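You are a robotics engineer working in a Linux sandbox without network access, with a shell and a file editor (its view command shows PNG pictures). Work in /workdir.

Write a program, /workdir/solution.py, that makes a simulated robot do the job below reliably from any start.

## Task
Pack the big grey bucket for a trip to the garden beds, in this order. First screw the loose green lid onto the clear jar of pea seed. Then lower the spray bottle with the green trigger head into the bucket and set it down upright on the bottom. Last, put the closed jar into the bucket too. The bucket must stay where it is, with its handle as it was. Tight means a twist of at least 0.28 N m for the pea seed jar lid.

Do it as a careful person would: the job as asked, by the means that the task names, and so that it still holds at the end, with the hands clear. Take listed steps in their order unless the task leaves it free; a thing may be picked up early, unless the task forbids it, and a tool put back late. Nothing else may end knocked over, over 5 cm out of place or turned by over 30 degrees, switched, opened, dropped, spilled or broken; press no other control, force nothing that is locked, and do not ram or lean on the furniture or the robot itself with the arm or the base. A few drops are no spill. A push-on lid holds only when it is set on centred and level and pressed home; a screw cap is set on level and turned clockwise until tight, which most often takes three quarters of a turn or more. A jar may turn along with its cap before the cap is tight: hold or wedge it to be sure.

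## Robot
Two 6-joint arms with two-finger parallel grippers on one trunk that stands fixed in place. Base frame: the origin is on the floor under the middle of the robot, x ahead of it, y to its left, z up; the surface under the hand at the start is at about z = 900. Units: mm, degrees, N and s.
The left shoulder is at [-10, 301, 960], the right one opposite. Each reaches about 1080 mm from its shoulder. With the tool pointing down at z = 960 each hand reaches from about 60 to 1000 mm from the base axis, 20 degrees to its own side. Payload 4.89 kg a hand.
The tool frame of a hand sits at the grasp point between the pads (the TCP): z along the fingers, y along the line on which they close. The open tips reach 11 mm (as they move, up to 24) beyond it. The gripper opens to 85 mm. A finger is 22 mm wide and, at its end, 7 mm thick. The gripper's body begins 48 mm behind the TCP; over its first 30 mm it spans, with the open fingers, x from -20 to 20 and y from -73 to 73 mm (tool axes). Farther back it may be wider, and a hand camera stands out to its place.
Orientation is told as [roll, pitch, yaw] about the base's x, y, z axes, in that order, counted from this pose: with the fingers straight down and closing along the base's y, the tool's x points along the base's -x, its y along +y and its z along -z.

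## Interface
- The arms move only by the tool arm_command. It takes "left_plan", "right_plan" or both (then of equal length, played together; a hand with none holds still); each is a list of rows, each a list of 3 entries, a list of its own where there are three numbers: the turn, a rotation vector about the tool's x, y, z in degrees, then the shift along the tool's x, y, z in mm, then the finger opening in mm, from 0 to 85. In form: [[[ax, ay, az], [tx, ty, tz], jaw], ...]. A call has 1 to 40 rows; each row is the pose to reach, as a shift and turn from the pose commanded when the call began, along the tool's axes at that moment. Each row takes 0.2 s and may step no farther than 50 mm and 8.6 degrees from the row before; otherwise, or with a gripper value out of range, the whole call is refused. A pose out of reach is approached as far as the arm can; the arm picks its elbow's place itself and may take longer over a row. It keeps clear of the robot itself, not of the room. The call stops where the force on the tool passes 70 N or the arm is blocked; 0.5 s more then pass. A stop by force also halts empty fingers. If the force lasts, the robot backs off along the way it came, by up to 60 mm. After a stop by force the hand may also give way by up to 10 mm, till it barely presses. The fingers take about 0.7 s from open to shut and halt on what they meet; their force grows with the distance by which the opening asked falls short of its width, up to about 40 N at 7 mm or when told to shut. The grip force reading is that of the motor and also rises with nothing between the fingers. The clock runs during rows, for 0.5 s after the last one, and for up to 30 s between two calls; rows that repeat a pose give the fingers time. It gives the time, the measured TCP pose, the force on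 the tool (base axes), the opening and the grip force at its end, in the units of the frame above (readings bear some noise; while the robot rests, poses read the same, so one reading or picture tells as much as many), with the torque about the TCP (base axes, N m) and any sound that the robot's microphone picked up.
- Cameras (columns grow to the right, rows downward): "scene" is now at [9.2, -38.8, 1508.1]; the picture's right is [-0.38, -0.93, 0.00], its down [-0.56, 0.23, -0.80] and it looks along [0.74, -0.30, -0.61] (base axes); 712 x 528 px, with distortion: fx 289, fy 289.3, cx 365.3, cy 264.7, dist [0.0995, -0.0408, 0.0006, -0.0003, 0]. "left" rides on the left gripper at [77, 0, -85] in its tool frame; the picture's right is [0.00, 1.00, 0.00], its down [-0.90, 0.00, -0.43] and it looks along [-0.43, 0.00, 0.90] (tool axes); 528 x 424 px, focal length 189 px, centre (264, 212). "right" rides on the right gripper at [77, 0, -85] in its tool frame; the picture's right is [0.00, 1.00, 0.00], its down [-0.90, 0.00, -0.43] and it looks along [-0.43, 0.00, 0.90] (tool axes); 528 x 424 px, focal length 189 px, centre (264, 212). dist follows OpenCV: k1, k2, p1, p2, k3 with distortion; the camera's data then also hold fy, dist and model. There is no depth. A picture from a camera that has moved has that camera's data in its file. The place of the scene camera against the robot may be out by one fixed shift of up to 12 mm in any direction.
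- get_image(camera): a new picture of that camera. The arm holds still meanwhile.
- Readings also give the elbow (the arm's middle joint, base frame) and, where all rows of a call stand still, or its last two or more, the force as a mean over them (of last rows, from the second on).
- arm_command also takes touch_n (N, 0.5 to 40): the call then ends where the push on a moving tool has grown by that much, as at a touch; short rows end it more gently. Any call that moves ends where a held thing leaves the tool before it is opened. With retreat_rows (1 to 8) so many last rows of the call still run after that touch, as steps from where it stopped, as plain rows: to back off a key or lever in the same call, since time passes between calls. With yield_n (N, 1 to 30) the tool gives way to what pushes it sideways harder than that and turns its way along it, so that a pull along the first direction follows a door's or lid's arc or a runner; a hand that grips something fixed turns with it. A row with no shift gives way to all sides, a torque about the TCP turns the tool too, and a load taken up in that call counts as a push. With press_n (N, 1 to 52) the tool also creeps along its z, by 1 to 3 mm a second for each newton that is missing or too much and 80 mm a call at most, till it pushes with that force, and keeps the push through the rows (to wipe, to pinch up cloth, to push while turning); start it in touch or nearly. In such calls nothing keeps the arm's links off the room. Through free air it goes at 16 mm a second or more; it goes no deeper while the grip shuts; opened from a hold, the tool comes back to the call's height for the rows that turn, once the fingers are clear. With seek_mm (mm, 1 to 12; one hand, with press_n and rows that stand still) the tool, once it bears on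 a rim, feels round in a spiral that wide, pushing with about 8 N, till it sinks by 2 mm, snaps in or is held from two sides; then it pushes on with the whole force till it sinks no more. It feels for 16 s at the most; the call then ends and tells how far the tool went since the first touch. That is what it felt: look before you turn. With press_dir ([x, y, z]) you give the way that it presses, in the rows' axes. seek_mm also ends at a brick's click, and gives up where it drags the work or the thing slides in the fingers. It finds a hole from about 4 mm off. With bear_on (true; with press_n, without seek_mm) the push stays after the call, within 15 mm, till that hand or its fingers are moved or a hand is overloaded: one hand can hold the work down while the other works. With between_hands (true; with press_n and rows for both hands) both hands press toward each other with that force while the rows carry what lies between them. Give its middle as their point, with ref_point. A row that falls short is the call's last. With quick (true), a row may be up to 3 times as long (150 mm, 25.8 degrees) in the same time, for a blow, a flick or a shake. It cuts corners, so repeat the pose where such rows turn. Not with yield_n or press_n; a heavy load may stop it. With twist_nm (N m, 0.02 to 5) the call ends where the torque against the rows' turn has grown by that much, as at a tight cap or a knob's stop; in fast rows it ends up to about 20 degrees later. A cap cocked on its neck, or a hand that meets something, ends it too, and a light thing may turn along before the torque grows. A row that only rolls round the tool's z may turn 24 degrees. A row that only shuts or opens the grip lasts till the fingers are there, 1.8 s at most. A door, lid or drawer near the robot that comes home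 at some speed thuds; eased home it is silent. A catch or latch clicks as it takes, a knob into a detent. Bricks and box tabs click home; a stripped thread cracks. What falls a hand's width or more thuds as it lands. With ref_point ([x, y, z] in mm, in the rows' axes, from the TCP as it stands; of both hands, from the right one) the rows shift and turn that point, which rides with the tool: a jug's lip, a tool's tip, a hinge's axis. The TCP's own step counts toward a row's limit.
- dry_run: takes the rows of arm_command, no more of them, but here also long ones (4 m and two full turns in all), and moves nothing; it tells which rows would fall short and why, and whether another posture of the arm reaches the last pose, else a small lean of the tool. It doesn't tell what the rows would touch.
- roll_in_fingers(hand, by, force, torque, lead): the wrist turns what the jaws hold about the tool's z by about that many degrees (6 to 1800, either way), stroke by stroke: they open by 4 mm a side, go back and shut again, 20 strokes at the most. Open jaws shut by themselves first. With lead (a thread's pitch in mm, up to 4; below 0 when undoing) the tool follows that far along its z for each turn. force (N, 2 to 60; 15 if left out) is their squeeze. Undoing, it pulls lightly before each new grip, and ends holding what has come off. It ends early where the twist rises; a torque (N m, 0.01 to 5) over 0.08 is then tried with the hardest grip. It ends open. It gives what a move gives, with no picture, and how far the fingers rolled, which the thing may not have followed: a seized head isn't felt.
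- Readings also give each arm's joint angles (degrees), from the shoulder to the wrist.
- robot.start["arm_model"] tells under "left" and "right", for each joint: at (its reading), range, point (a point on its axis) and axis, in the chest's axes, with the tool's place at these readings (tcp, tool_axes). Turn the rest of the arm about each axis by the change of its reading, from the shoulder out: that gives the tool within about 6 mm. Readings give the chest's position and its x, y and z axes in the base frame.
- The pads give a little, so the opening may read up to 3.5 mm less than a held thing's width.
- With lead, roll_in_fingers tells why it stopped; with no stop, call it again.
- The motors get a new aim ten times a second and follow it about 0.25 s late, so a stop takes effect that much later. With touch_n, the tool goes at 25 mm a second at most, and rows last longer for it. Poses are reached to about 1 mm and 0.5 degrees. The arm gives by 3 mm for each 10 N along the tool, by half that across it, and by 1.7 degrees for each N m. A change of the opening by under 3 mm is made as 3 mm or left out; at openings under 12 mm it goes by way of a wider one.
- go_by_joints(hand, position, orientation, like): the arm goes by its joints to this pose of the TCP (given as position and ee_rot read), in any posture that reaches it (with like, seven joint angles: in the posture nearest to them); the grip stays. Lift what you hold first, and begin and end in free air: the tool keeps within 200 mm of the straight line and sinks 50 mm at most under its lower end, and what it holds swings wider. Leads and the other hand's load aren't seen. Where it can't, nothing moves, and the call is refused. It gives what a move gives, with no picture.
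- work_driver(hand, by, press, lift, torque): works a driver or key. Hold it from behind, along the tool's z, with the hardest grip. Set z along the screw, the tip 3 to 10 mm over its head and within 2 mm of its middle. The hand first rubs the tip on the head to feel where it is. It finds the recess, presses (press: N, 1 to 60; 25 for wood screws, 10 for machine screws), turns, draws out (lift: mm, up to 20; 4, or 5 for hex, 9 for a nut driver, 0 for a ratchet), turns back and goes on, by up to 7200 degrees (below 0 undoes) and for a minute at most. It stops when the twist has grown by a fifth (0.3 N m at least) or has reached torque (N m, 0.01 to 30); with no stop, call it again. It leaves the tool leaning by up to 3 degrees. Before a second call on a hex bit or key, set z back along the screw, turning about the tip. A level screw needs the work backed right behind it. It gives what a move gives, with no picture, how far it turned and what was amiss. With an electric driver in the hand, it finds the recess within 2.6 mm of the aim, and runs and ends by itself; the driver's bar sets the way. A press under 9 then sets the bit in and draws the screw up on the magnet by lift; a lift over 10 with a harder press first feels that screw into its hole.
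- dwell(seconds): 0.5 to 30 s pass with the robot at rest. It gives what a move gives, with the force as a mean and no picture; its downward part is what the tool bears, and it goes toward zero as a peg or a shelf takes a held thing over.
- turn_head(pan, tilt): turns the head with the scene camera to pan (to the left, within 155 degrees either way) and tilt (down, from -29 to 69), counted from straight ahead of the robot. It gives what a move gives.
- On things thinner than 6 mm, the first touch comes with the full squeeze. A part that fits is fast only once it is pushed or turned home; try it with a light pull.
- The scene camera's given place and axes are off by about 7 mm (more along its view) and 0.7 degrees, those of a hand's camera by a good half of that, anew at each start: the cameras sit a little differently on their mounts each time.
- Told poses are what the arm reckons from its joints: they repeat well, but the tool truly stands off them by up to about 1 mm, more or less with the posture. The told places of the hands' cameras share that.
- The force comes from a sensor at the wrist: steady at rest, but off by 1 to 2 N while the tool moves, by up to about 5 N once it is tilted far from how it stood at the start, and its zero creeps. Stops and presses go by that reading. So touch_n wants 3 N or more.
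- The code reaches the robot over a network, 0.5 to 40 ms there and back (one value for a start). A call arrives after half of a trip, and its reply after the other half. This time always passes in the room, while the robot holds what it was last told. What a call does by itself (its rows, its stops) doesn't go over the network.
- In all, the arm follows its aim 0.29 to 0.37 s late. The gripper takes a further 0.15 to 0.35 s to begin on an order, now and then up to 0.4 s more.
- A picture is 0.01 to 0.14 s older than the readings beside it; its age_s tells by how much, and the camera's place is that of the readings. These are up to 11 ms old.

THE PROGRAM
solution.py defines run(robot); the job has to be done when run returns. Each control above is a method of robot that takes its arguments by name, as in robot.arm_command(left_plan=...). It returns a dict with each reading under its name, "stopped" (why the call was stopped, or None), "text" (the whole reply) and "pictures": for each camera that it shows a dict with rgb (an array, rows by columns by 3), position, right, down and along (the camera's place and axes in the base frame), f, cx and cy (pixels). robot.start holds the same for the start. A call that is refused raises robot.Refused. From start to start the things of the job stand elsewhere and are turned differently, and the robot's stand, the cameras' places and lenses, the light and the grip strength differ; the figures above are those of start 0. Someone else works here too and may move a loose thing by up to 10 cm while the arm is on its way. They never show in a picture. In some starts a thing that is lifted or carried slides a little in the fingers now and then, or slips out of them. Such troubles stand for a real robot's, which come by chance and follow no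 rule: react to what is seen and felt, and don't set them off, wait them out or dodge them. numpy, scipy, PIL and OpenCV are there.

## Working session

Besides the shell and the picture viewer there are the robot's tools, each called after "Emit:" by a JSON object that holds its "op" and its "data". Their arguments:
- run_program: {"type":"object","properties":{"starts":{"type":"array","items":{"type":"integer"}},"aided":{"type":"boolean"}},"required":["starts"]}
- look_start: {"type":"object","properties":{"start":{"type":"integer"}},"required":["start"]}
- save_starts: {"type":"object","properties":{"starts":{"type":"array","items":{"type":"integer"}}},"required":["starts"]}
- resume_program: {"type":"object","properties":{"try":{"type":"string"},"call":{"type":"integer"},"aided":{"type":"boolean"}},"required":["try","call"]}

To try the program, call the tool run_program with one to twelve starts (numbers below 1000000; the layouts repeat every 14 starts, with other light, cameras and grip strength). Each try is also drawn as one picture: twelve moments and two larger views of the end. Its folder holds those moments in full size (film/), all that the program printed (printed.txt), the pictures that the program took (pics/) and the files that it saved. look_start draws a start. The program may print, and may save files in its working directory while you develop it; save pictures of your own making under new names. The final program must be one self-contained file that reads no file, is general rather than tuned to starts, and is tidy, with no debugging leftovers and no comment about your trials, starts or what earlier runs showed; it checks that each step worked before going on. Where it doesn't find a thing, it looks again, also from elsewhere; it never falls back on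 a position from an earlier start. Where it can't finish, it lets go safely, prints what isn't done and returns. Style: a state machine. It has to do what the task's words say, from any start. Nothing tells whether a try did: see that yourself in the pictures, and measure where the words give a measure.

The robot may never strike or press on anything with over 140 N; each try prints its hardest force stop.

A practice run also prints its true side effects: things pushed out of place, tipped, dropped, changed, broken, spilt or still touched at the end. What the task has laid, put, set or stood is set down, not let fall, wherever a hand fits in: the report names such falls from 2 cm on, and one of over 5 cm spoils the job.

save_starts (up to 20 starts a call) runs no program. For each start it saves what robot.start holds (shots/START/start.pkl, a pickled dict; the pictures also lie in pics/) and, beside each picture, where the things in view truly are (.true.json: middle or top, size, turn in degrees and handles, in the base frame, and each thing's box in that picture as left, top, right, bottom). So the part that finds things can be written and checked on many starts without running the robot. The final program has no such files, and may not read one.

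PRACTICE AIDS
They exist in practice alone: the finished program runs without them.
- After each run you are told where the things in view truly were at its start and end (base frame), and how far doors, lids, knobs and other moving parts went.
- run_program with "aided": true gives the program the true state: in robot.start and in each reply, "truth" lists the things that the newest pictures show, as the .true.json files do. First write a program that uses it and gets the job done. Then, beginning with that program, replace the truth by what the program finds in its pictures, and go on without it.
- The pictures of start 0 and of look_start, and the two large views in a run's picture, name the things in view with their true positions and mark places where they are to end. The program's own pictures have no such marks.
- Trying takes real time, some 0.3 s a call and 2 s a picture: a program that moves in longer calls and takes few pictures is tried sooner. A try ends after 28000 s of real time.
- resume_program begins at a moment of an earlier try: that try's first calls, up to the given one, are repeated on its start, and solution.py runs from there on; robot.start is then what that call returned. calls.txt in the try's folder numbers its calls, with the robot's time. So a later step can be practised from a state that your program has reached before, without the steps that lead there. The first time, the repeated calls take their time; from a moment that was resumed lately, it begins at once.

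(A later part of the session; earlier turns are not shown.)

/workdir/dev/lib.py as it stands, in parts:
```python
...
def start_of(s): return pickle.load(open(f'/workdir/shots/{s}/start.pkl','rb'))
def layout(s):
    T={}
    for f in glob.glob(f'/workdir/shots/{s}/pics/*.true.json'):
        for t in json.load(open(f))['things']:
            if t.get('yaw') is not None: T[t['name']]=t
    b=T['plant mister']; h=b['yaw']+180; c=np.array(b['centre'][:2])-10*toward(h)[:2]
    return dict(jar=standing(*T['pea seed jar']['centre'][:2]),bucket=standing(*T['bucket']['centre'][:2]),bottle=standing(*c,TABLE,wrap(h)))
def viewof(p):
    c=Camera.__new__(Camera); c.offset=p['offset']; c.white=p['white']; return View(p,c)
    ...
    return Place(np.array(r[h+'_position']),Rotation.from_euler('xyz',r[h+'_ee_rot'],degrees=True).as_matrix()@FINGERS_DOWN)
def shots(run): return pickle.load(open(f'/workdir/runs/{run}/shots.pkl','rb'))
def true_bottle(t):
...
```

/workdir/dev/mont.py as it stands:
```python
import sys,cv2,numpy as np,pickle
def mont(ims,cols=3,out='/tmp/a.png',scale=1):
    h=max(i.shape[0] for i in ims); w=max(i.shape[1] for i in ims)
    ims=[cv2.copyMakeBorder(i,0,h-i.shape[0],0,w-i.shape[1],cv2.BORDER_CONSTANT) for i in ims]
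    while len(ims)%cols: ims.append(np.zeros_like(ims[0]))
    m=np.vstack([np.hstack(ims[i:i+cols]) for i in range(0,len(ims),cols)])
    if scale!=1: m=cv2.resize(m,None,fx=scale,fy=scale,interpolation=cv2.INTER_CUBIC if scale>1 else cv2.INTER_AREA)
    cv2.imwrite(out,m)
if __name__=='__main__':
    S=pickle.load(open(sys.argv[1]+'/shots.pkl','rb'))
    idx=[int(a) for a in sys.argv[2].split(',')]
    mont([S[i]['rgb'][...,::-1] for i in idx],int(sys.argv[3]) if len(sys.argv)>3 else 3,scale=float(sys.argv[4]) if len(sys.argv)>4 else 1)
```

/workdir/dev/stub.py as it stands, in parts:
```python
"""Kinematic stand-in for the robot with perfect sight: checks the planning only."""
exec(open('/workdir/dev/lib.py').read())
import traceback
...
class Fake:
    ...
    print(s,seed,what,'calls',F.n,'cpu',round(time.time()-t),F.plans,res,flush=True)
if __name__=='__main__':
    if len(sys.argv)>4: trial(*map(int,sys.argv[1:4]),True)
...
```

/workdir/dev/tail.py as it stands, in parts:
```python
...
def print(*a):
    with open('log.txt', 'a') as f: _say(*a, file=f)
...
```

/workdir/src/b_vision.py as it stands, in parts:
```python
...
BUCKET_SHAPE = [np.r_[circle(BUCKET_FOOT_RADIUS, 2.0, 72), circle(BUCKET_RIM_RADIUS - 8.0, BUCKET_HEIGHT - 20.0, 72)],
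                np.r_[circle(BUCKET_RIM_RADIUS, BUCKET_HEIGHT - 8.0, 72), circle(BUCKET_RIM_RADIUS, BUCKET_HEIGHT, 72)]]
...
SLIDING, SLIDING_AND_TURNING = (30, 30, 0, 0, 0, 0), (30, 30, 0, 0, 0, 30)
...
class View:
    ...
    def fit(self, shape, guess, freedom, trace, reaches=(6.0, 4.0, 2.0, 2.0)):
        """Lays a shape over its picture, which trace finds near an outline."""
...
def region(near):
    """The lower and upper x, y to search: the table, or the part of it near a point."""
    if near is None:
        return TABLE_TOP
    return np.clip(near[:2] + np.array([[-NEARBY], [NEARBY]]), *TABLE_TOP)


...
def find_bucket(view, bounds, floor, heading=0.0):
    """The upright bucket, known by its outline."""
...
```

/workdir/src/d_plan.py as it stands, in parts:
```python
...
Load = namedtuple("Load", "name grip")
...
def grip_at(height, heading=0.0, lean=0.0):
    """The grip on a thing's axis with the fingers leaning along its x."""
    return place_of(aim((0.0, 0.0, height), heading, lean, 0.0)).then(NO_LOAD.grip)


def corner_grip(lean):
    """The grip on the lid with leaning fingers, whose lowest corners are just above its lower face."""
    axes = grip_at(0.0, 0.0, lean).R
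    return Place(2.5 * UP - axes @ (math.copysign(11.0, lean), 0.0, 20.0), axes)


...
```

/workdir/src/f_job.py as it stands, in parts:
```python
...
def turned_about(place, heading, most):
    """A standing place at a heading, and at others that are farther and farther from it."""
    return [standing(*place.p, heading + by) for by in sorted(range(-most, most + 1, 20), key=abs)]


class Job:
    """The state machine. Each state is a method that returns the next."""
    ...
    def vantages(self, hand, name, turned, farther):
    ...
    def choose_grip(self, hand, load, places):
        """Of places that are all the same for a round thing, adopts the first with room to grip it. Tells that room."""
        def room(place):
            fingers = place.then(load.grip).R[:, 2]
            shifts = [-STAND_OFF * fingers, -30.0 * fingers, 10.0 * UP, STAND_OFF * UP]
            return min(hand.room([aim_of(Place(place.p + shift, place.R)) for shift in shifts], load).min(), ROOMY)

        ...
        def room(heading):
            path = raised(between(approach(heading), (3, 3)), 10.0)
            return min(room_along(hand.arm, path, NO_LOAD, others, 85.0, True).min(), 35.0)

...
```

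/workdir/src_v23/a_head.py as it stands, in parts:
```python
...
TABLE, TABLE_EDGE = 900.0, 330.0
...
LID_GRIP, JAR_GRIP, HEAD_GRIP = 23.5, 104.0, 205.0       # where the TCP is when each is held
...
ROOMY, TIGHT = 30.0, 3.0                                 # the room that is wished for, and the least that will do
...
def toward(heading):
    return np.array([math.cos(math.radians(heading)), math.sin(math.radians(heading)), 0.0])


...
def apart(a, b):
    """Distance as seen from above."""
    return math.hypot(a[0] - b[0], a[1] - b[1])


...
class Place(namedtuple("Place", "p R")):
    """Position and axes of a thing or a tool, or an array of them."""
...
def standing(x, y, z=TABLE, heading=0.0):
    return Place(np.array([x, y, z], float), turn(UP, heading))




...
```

```bash
cd /workdir && grep -h "heard" runs/02[456]_start*/log.txt | sed 's/.*\(heard[^]]*\),.*/\1/' | cut -c1-30 | sort | uniq -c; cat > /tmp/m.py <<'EOF'
import sys,os; sys.argv=['x']
exec(open('/workdir/dev/stub.py').read().replace("if __name__=='__main__':","if False:"))
VERBOSE=False
for s in (0,2,5,11):
    T=layout(s); F=Fake(start_of(s),T); job=Job(F); job.things.update(T); hand=job.left
    print('layout',s,{k:v.p[:2] for k,v in T.items()})
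    for x in range(800,355,-30):
        row=''
        for y in range(520,-400,-20):
            p=standing(x,y)
            if apart(p.p,T['jar'].p)<63 or apart(p.p,T['bucket'].p)<130 or apart(p.p,T['bottle'].p)<66: row+=' '; continue
            job.things['lid']=p
            van=max(hand.room([v])[0] for v in job.vantages(hand,'lid',0,0))
            a=job.choose_grip(hand,Load('lid',grip_at(LID_GRIP)),turned_about(p,0,80))
            b=job.choose_grip(hand,Load('lid',corner_grip(45.)),turned_about(p,0,180))
            row+= 'V' if van<TIGHT else '.' if a>=10 and b>=TIGHT else 'f' if a>=10 else 's' if b>=TIGHT else 'X'
        print(x,row)
EOF
python3 /tmp/m.py
```

```text
      4 heard: thud'
      1 heard: thud, thud'
layout 0 {'jar': array([421.,  -9.]), 'bucket': array([ 801., -117.]), 'bottle': array([ 845.2, -476.9])}
800 ......................sssV             VVVVVVV
770 ......................sssV             VVVVVVV
740 ......................ssssV           VVVVVVVV
710 .......................ssssV         VVVVVVVVV
680 ........................sssssV     VVVVVVVVVVV
650 .........................sssssssssssssssssVVVV
620 ...........................sssssssssssssssssVV
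590 ...............................sss...ssssssssV
560 .........................................sssss
530 ..........................................ssss
500 ..........................ss...............sss
470 ........................s    s..............ss
440 .......................s      s.............ss
410 .......................s      s..............s
380 ........................X    X................
layout 2 {'jar': array([637.,  13.]), 'bucket': array([ 850., -191.]), 'bottle': array([ 615.3, -263.2])}
800 ..........................sssV            VVVV
770 ..........................ssssV          VVVVV
740 ...........................sssXXV       VVVVVV
710 ........................sssfXXsssssVVVVVVVVVVV
680 .......................X    XfssssssVVV VVVVVV
650 ......................s      X..sssss     VVVV
620 ......................s      s.....s       VVV
590 .......................s    s......sX      XVV
560 .........................ss.........ss   Xssss
530 ......................................sss.ssss
500 ...........................................sss
470 ............................................ss
440 ............................................ss
410 .............................................s
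380 ..............................................
layout 5 {'jar': array([557., 127.]), 'bucket': array([774.,   2.]), 'bottle': array([ 513.4, -347.3])}
800 ................ssVV             VVVVVVVVVVVVV
770 ................ssVV             VVVVVVVVVVVVV
740 ................sssV             VVVXXVVVVVVVV
710 ................ssssV           VVVVssssVVVVVV
680 .................ssssV         VVVVssssssVVVVV
650 ..................ssXXXV    VVVVVsssssssssVVVV
620 ..................sXXXXXssssssssssssssssssXVVV
590 ................s      sssssssssssssssssssVVVV
560 ................s      s.........ssssssssX    
530 ................s      s...............ss     
500 .................sX  Xs................sX     
470 .......................................ss     
440 .........................................sssss
410 .............................................s
380 ..............................................
layout 11 {'jar': array([434., -73.]), 'bucket': array([679., -87.]), 'bottle': array([ 769.1, -439.8])}
800 .....................ssVVVVV     VVVVVVVVVVVVV
770 .....................ssVVV         VVVVVVVVVV 
740 .....................sVVV            VVVVVVVVV
710 ....................sssVV            VVVVVVVVV
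680 ....................sssV             VVVVVVVVV
650 ....................ssssV            VVVVVVVVV
620 .....................sssV            VVVXsssVV
590 .....................ssssV          VVVVsssssV
560 ......................sssssV     VVVVVssssssss
530 .......................sssssXXXXXVVVssssssssss
500 .........................sssXXXXXsssssssssssss
470 ...........................X     Xssssssssssss
440 ..........................s      s..ssssssssss
410 ..........................s      s...........s
380 ...........................sX   s.............
```

```bash
cd /workdir && cat > /tmp/b.py <<'EOF'
exec(open('/workdir/dev/lib.py').read())
import re
k=int(sys.argv[1]); out=[]
for r in sorted(glob.glob('/workdir/runs/02[0456]_start*/shots.pkl'))[k::2]:
    run=r.split('/')[3]; L=open(r.replace('shots.pkl','log.txt')).read()
    idx=[(int(m[1]),m[2]) for m in re.finditer(r'\[(\d+)\] in hand (bottle|jar)[^\n]*\n +\[\d+\] in hand [^\n]*\n[^\n]*\n +touch',L)]
    S=shots(run)
    for i,name in idx:
        p=S[i]
        if not p['state'].startswith('pack'): continue
        v=viewof(p); b=Place(*p['things']['bucket']); t0=time.time()
        s=find_bucket(v,region(b.p),TABLE)
        f=v.fit(BUCKET_SHAPE,b,SLIDING,v.plain_edges,(4.0,3.0,2.0))
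        g=[v.fit(BUCKET_SHAPE,standing(*(b.p+d*toward(h))[:2]),SLIDING,v.plain_edges,(4.0,3.0,2.0)).support for d,h in ((40,0),(40,100),(70,200),(100,290))]
        print(run,i,name,'find',s and ('%.2f'%s.support,(s.place.p-b.p)[:2]),'fit %.2f'%f.support,(f.place.p-b.p)[:2],'wrong',np.round(g,2).tolist(),flush=True)
EOF
OMP_NUM_THREADS=1 python3 /tmp/b.py 0 > /tmp/o0 & OMP_NUM_THREADS=1 python3 /tmp/b.py 1 >/tmp/o1; wait; cat /tmp/o0 /tmp/o1 | sort -k3,3 -k1,1 | sed 's/array//g'
```

```text
020_start60 25 bottle find ('0.69', ([ 2.5, -0.8])) fit 0.68 [ 2.3 -0.9] wrong [0.28, 0.31, 0.32, 0.34]
020_start67 25 bottle find ('0.74', ([-0.1, -0. ])) fit 0.74 [-0.1 -0. ] wrong [0.25, 0.37, 0.14, 0.34]
020_start68 26 bottle find None fit 0.74 [5.3 2.2] wrong [0.25, 0.22, 0.25, 0.28]
020_start69 39 bottle find None fit 0.72 [1.  2.4] wrong [0.28, 0.28, 0.21, 0.2]
020_start70 26 bottle find ('0.62', ([0.7, 1.2])) fit 0.61 [0.7 1.2] wrong [0.31, 0.24, 0.18, 0.23]
020_start71 25 bottle find None fit 0.54 [3.2 2.2] wrong [0.26, 0.21, 0.19, 0.19]
020_start72 25 bottle find None fit 0.60 [ 0.4 -2.2] wrong [0.27, 0.28, 0.22, 0.26]
020_start74 25 bottle find ('0.81', ([4. , 1.3])) fit 0.81 [3.9 1.3] wrong [0.27, 0.26, 0.16, 0.26]
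020_start75 25 bottle find None fit 0.71 [5.5 3.5] wrong [0.34, 0.31, 0.2, 0.27]
020_start76 25 bottle find None fit 0.49 [1.5 1.4] wrong [0.39, 0.21, 0.18, 0.25]
020_start77 37 bottle find ('0.69', ([3.7, 1.4])) fit 0.69 [3.7 1.4] wrong [0.29, 0.24, 0.2, 0.21]
024_start100 31 bottle find None fit 0.62 [1.2 0.6] wrong [0.32, 0.21, 0.24, 0.21]
024_start101 25 bottle find None fit 0.49 [4.  3.7] wrong [0.27, 0.21, 0.15, 0.18]
024_start102 33 bottle find ('0.70', ([2. , 1.8])) fit 0.70 [1.7 1.3] wrong [0.21, 0.35, 0.26, 0.35]
024_start103 25 bottle find None fit 0.67 [4.3 2.7] wrong [0.27, 0.28, 0.22, 0.22]
024_start73 25 bottle find None fit 0.72 [4.7 3.8] wrong [0.31, 0.34, 0.32, 0.27]
024_start87 26 bottle find None fit 0.78 [4.7 1.5] wrong [0.29, 0.29, 0.26, 0.26]
024_start94 33 bottle find None fit 0.69 [-0.5  1. ] wrong [0.31, 0.32, 0.25, 0.34]
024_start95 25 bottle find None fit 0.74 [3.5 1.5] wrong [0.31, 0.29, 0.22, 0.32]
024_start96 25 bottle find None fit 0.69 [5.4 2.8] wrong [0.27, 0.2, 0.16, 0.33]
024_start97 25 bottle find None fit 0.72 [2.8 2.3] wrong [0.26, 0.32, 0.26, 0.14]
024_start98 26 bottle find ('0.69', ([2.3, 1. ])) fit 0.69 [2.3 1. ] wrong [0.22, 0.37, 0.28, 0.24]
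024_start99 36 bottle find ('0.45', ([ 1. , -0.1])) fit 0.46 [1.8 1.8] wrong [0.2, 0.28, 0.13, 0.16]
025_start104 25 bottle find None fit 0.58 [0.4 1.2] wrong [0.36, 0.18, 0.22, 0.2]
025_start105 37 bottle find ('0.68', ([0.8, 2.6])) fit 0.68 [0.8 2.6] wrong [0.2, 0.26, 0.19, 0.24]
025_start106 25 bottle find None fit 0.65 [1.4 2.3] wrong [0.23, 0.29, 0.23, 0.21]
025_start107 31 bottle find None fit 0.51 [7.6 2.8] wrong [0.29, 0.22, 0.17, 0.2]
025_start108 34 bottle find None fit 0.68 [2.6 4.4] wrong [0.28, 0.25, 0.22, 0.23]
025_start109 34 bottle find ('0.74', ([9.3, 0.7])) fit 0.72 [9.3 0.6] wrong [0.24, 0.23, 0.21, 0.21]
025_start110 25 bottle find None fit 0.72 [5.1 1.7] wrong [0.26, 0.27, 0.18, 0.28]
025_start111 25 bottle find None fit 0.73 [3.3 2.1] wrong [0.26, 0.32, 0.26, 0.14]
025_start112 25 bottle find None fit 0.69 [ 2.5 -1.7] wrong [0.28, 0.34, 0.3, 0.31]
025_start113 25 bottle find ('0.51', ([ 1.2, -0.4])) fit 0.52 [ 0.9 -0.3] wrong [0.25, 0.21, 0.1, 0.17]
025_start114 25 bottle find None fit 0.63 [5.  0.5] wrong [0.34, 0.21, 0.19, 0.33]
025_start99 34 bottle find None fit 0.53 [5.4 0.4] wrong [0.24, 0.21, 0.22, 0.18]
026_start112 25 bottle find ('0.67', ([2.4, 1.7])) fit 0.68 [2.3 1.3] wrong [0.25, 0.29, 0.23, 0.31]
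026_start115 25 bottle find None fit 0.69 [5.9 1.1] wrong [0.29, 0.31, 0.18, 0.28]
026_start116 25 bottle find ('0.70', ([0.5, 0.1])) fit 0.70 [0.5 0.1] wrong [0.27, 0.35, 0.28, 0.26]
026_start117 25 bottle find None fit 0.71 [4.7 3.1] wrong [0.36, 0.33, 0.2, 0.3]
026_start118 25 bottle find None fit 0.57 [ 0.6 -0. ] wrong [0.32, 0.22, 0.24, 0.29]
026_start119 34 bottle find ('0.69', ([2.6, 2.2])) fit 0.69 [2.5 2.2] wrong [0.26, 0.25, 0.16, 0.21]
026_start120 25 bottle find None fit 0.67 [0.9 2.5] wrong [0.2, 0.31, 0.21, 0.2]
026_start121 25 bottle find None fit 0.54 [3.9 1.8] wrong [0.24, 0.18, 0.21, 0.28]
026_start122 25 bottle find None fit 0.69 [2.  4.5] wrong [0.29, 0.34, 0.26, 0.23]
026_start123 25 bottle find ('0.65', ([3. , 2.5])) fit 0.61 [ 0.7 -1.1] wrong [0.23, 0.32, 0.19, 0.29]
026_start124 25 bottle find None fit 0.72 [6.3 0.9] wrong [0.28, 0.29, 0.26, 0.31]
026_start125 25 bottle find None fit 0.73 [4.2 0.5] wrong [0.25, 0.29, 0.25, 0.23]
020_start60 32 jar find ('0.60', ([3.8, 0.7])) fit 0.62 [3.6 0.4] wrong [0.16, 0.15, 0.15, 0.14]
020_start67 33 jar find None fit 0.57 [1.2 2.7] wrong [0.12, 0.17, 0.14, 0.16]
020_start68 34 jar find ('0.74', ([4. , 2.2])) fit 0.77 [3.9 2.3] wrong [0.18, 0.21, 0.15, 0.16]
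020_start69 50 jar find ('0.69', ([0.6, 1.5])) fit 0.69 [0.6 1.5] wrong [0.15, 0.23, 0.21, 0.21]
020_start70 33 jar find ('0.79', ([0.2, 1.5])) fit 0.79 [0.2 1.5] wrong [0.21, 0.19, 0.18, 0.22]
020_start71 32 jar find ('0.76', ([6.2, 3.8])) fit 0.74 [6.1 3.4] wrong [0.24, 0.2, 0.16, 0.15]
020_start72 33 jar find None fit 0.72 [-1.  -1.9] wrong [0.15, 0.21, 0.19, 0.15]
020_start74 32 jar find ('0.61', ([3.9, 1.5])) fit 0.59 [3.9 1.5] wrong [0.14, 0.22, 0.19, 0.21]
020_start75 33 jar find ('0.76', ([4.1, 4. ])) fit 0.76 [4.1 4. ] wrong [0.17, 0.25, 0.18, 0.18]
020_start76 33 jar find None fit 0.71 [2.3 3.1] wrong [0.18, 0.19, 0.19, 0.09]
020_start77 45 jar find ('0.68', ([2.5, 1.3])) fit 0.61 [1.6 0.5] wrong [0.19, 0.12, 0.16, 0.19]
024_start100 39 jar find None fit 0.67 [-0.6 -0.1] wrong [0.18, 0.19, 0.18, 0.16]
024_start101 33 jar find ('0.60', ([4.9, 2.9])) fit 0.55 [4.6 2.4] wrong [0.14, 0.16, 0.14, 0.2]
024_start102 41 jar find ('0.66', ([2.4, 2.2])) fit 0.65 [2.4 2.2] wrong [0.14, 0.17, 0.18, 0.15]
024_start103 33 jar find ('0.71', ([2.8, 2. ])) fit 0.71 [2.8 1.9] wrong [0.21, 0.24, 0.19, 0.16]
024_start73 32 jar find ('0.60', ([5.1, 2.4])) fit 0.59 [5.1 2.3] wrong [0.16, 0.16, 0.15, 0.24]
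024_start87 34 jar find ('0.78', ([3. , 2.5])) fit 0.78 [3.  2.5] wrong [0.16, 0.23, 0.16, 0.2]
024_start94 46 jar find ('0.71', ([0.1, 1. ])) fit 0.73 [-0.1  0.7] wrong [0.19, 0.24, 0.19, 0.19]
024_start95 33 jar find None fit 0.42 [2.4 1.4] wrong [0.08, 0.21, 0.09, 0.22]
024_start96 33 jar find ('0.73', ([5.2, 2.8])) fit 0.71 [5.3 2.3] wrong [0.2, 0.21, 0.16, 0.24]
024_start97 36 jar find None fit 0.78 [1.7 2.5] wrong [0.19, 0.24, 0.26, 0.19]
024_start98 34 jar find None fit 0.37 [-0.4  0.7] wrong [0.16, 0.12, 0.04, 0.19]
025_start104 32 jar find None fit 0.78 [1.5 2.4] wrong [0.18, 0.19, 0.15, 0.15]
025_start105 45 jar find ('0.69', ([1. , 3.5])) fit 0.68 [1.  3.3] wrong [0.2, 0.16, 0.18, 0.16]
025_start106 33 jar find ('0.62', ([-1.1,  0.2])) fit 0.71 [0.4 1.6] wrong [0.17, 0.24, 0.22, 0.14]
025_start107 38 jar find None fit 0.53 [4.1 0.7] wrong [0.1, 0.19, 0.22, 0.07]
025_start108 42 jar find None fit 0.67 [2.7 4.4] wrong [0.2, 0.22, 0.16, 0.16]
025_start109 42 jar find None fit 0.56 [6.2 2. ] wrong [0.12, 0.12, 0.19, 0.16]
025_start110 32 jar find None fit 0.72 [4.4 1.3] wrong [0.21, 0.29, 0.17, 0.29]
025_start111 33 jar find ('0.81', ([1.5, 2.5])) fit 0.80 [1.4 2.5] wrong [0.12, 0.25, 0.25, 0.14]
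025_start113 33 jar find None fit 0.67 [5.7 2.3] wrong [0.24, 0.28, 0.29, 0.22]
025_start114 33 jar find None fit 0.67 [4.9 1.5] wrong [0.18, 0.14, 0.18, 0.16]
025_start99 41 jar find None fit 0.78 [5.1 3.2] wrong [0.23, 0.17, 0.16, 0.14]
026_start112 33 jar find None fit 0.56 [2.3 2.8] wrong [0.09, 0.18, 0.13, 0.08]
026_start115 33 jar find ('0.63', ([4.5, 1.2])) fit 0.62 [4.4 1.1] wrong [0.12, 0.18, 0.2, 0.21]
026_start116 33 jar find ('0.79', ([2.5, 2.1])) fit 0.78 [2.5 2.1] wrong [0.2, 0.19, 0.22, 0.13]
026_start117 33 jar find ('0.77', ([4. , 2.3])) fit 0.77 [3.9 2.3] wrong [0.11, 0.2, 0.21, 0.25]
026_start118 32 jar find None fit 0.64 [2.  1.4] wrong [0.19, 0.19, 0.19, 0.11]
026_start119 42 jar find ('0.59', ([1.1, 1.4])) fit 0.59 [1.1 1.4] wrong [0.16, 0.18, 0.13, 0.12]
026_start120 33 jar find None fit 0.64 [0.7 2.6] wrong [0.18, 0.28, 0.26, 0.14]
026_start121 33 jar find ('0.61', ([3.8, 2.5])) fit 0.59 [3.9 2.4] wrong [0.18, 0.16, 0.18, 0.14]
026_start122 33 jar find ('0.62', ([2.8, 3.9])) fit 0.64 [2.8 3.9] wrong [0.19, 0.24, 0.18, 0.19]
026_start123 32 jar find None fit 0.59 [2.2 1.3] wrong [0.19, 0.1, 0.19, 0.14]
026_start124 32 jar find ('0.76', ([5. , 0.9])) fit 0.75 [5.  0.9] wrong [0.25, 0.22, 0.24, 0.22]
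026_start125 39 jar find ('0.53', ([-1.5, -6. ])) fit 0.79 [3.1 1. ] wrong [0.18, 0.18, 0.21, 0.15]
```

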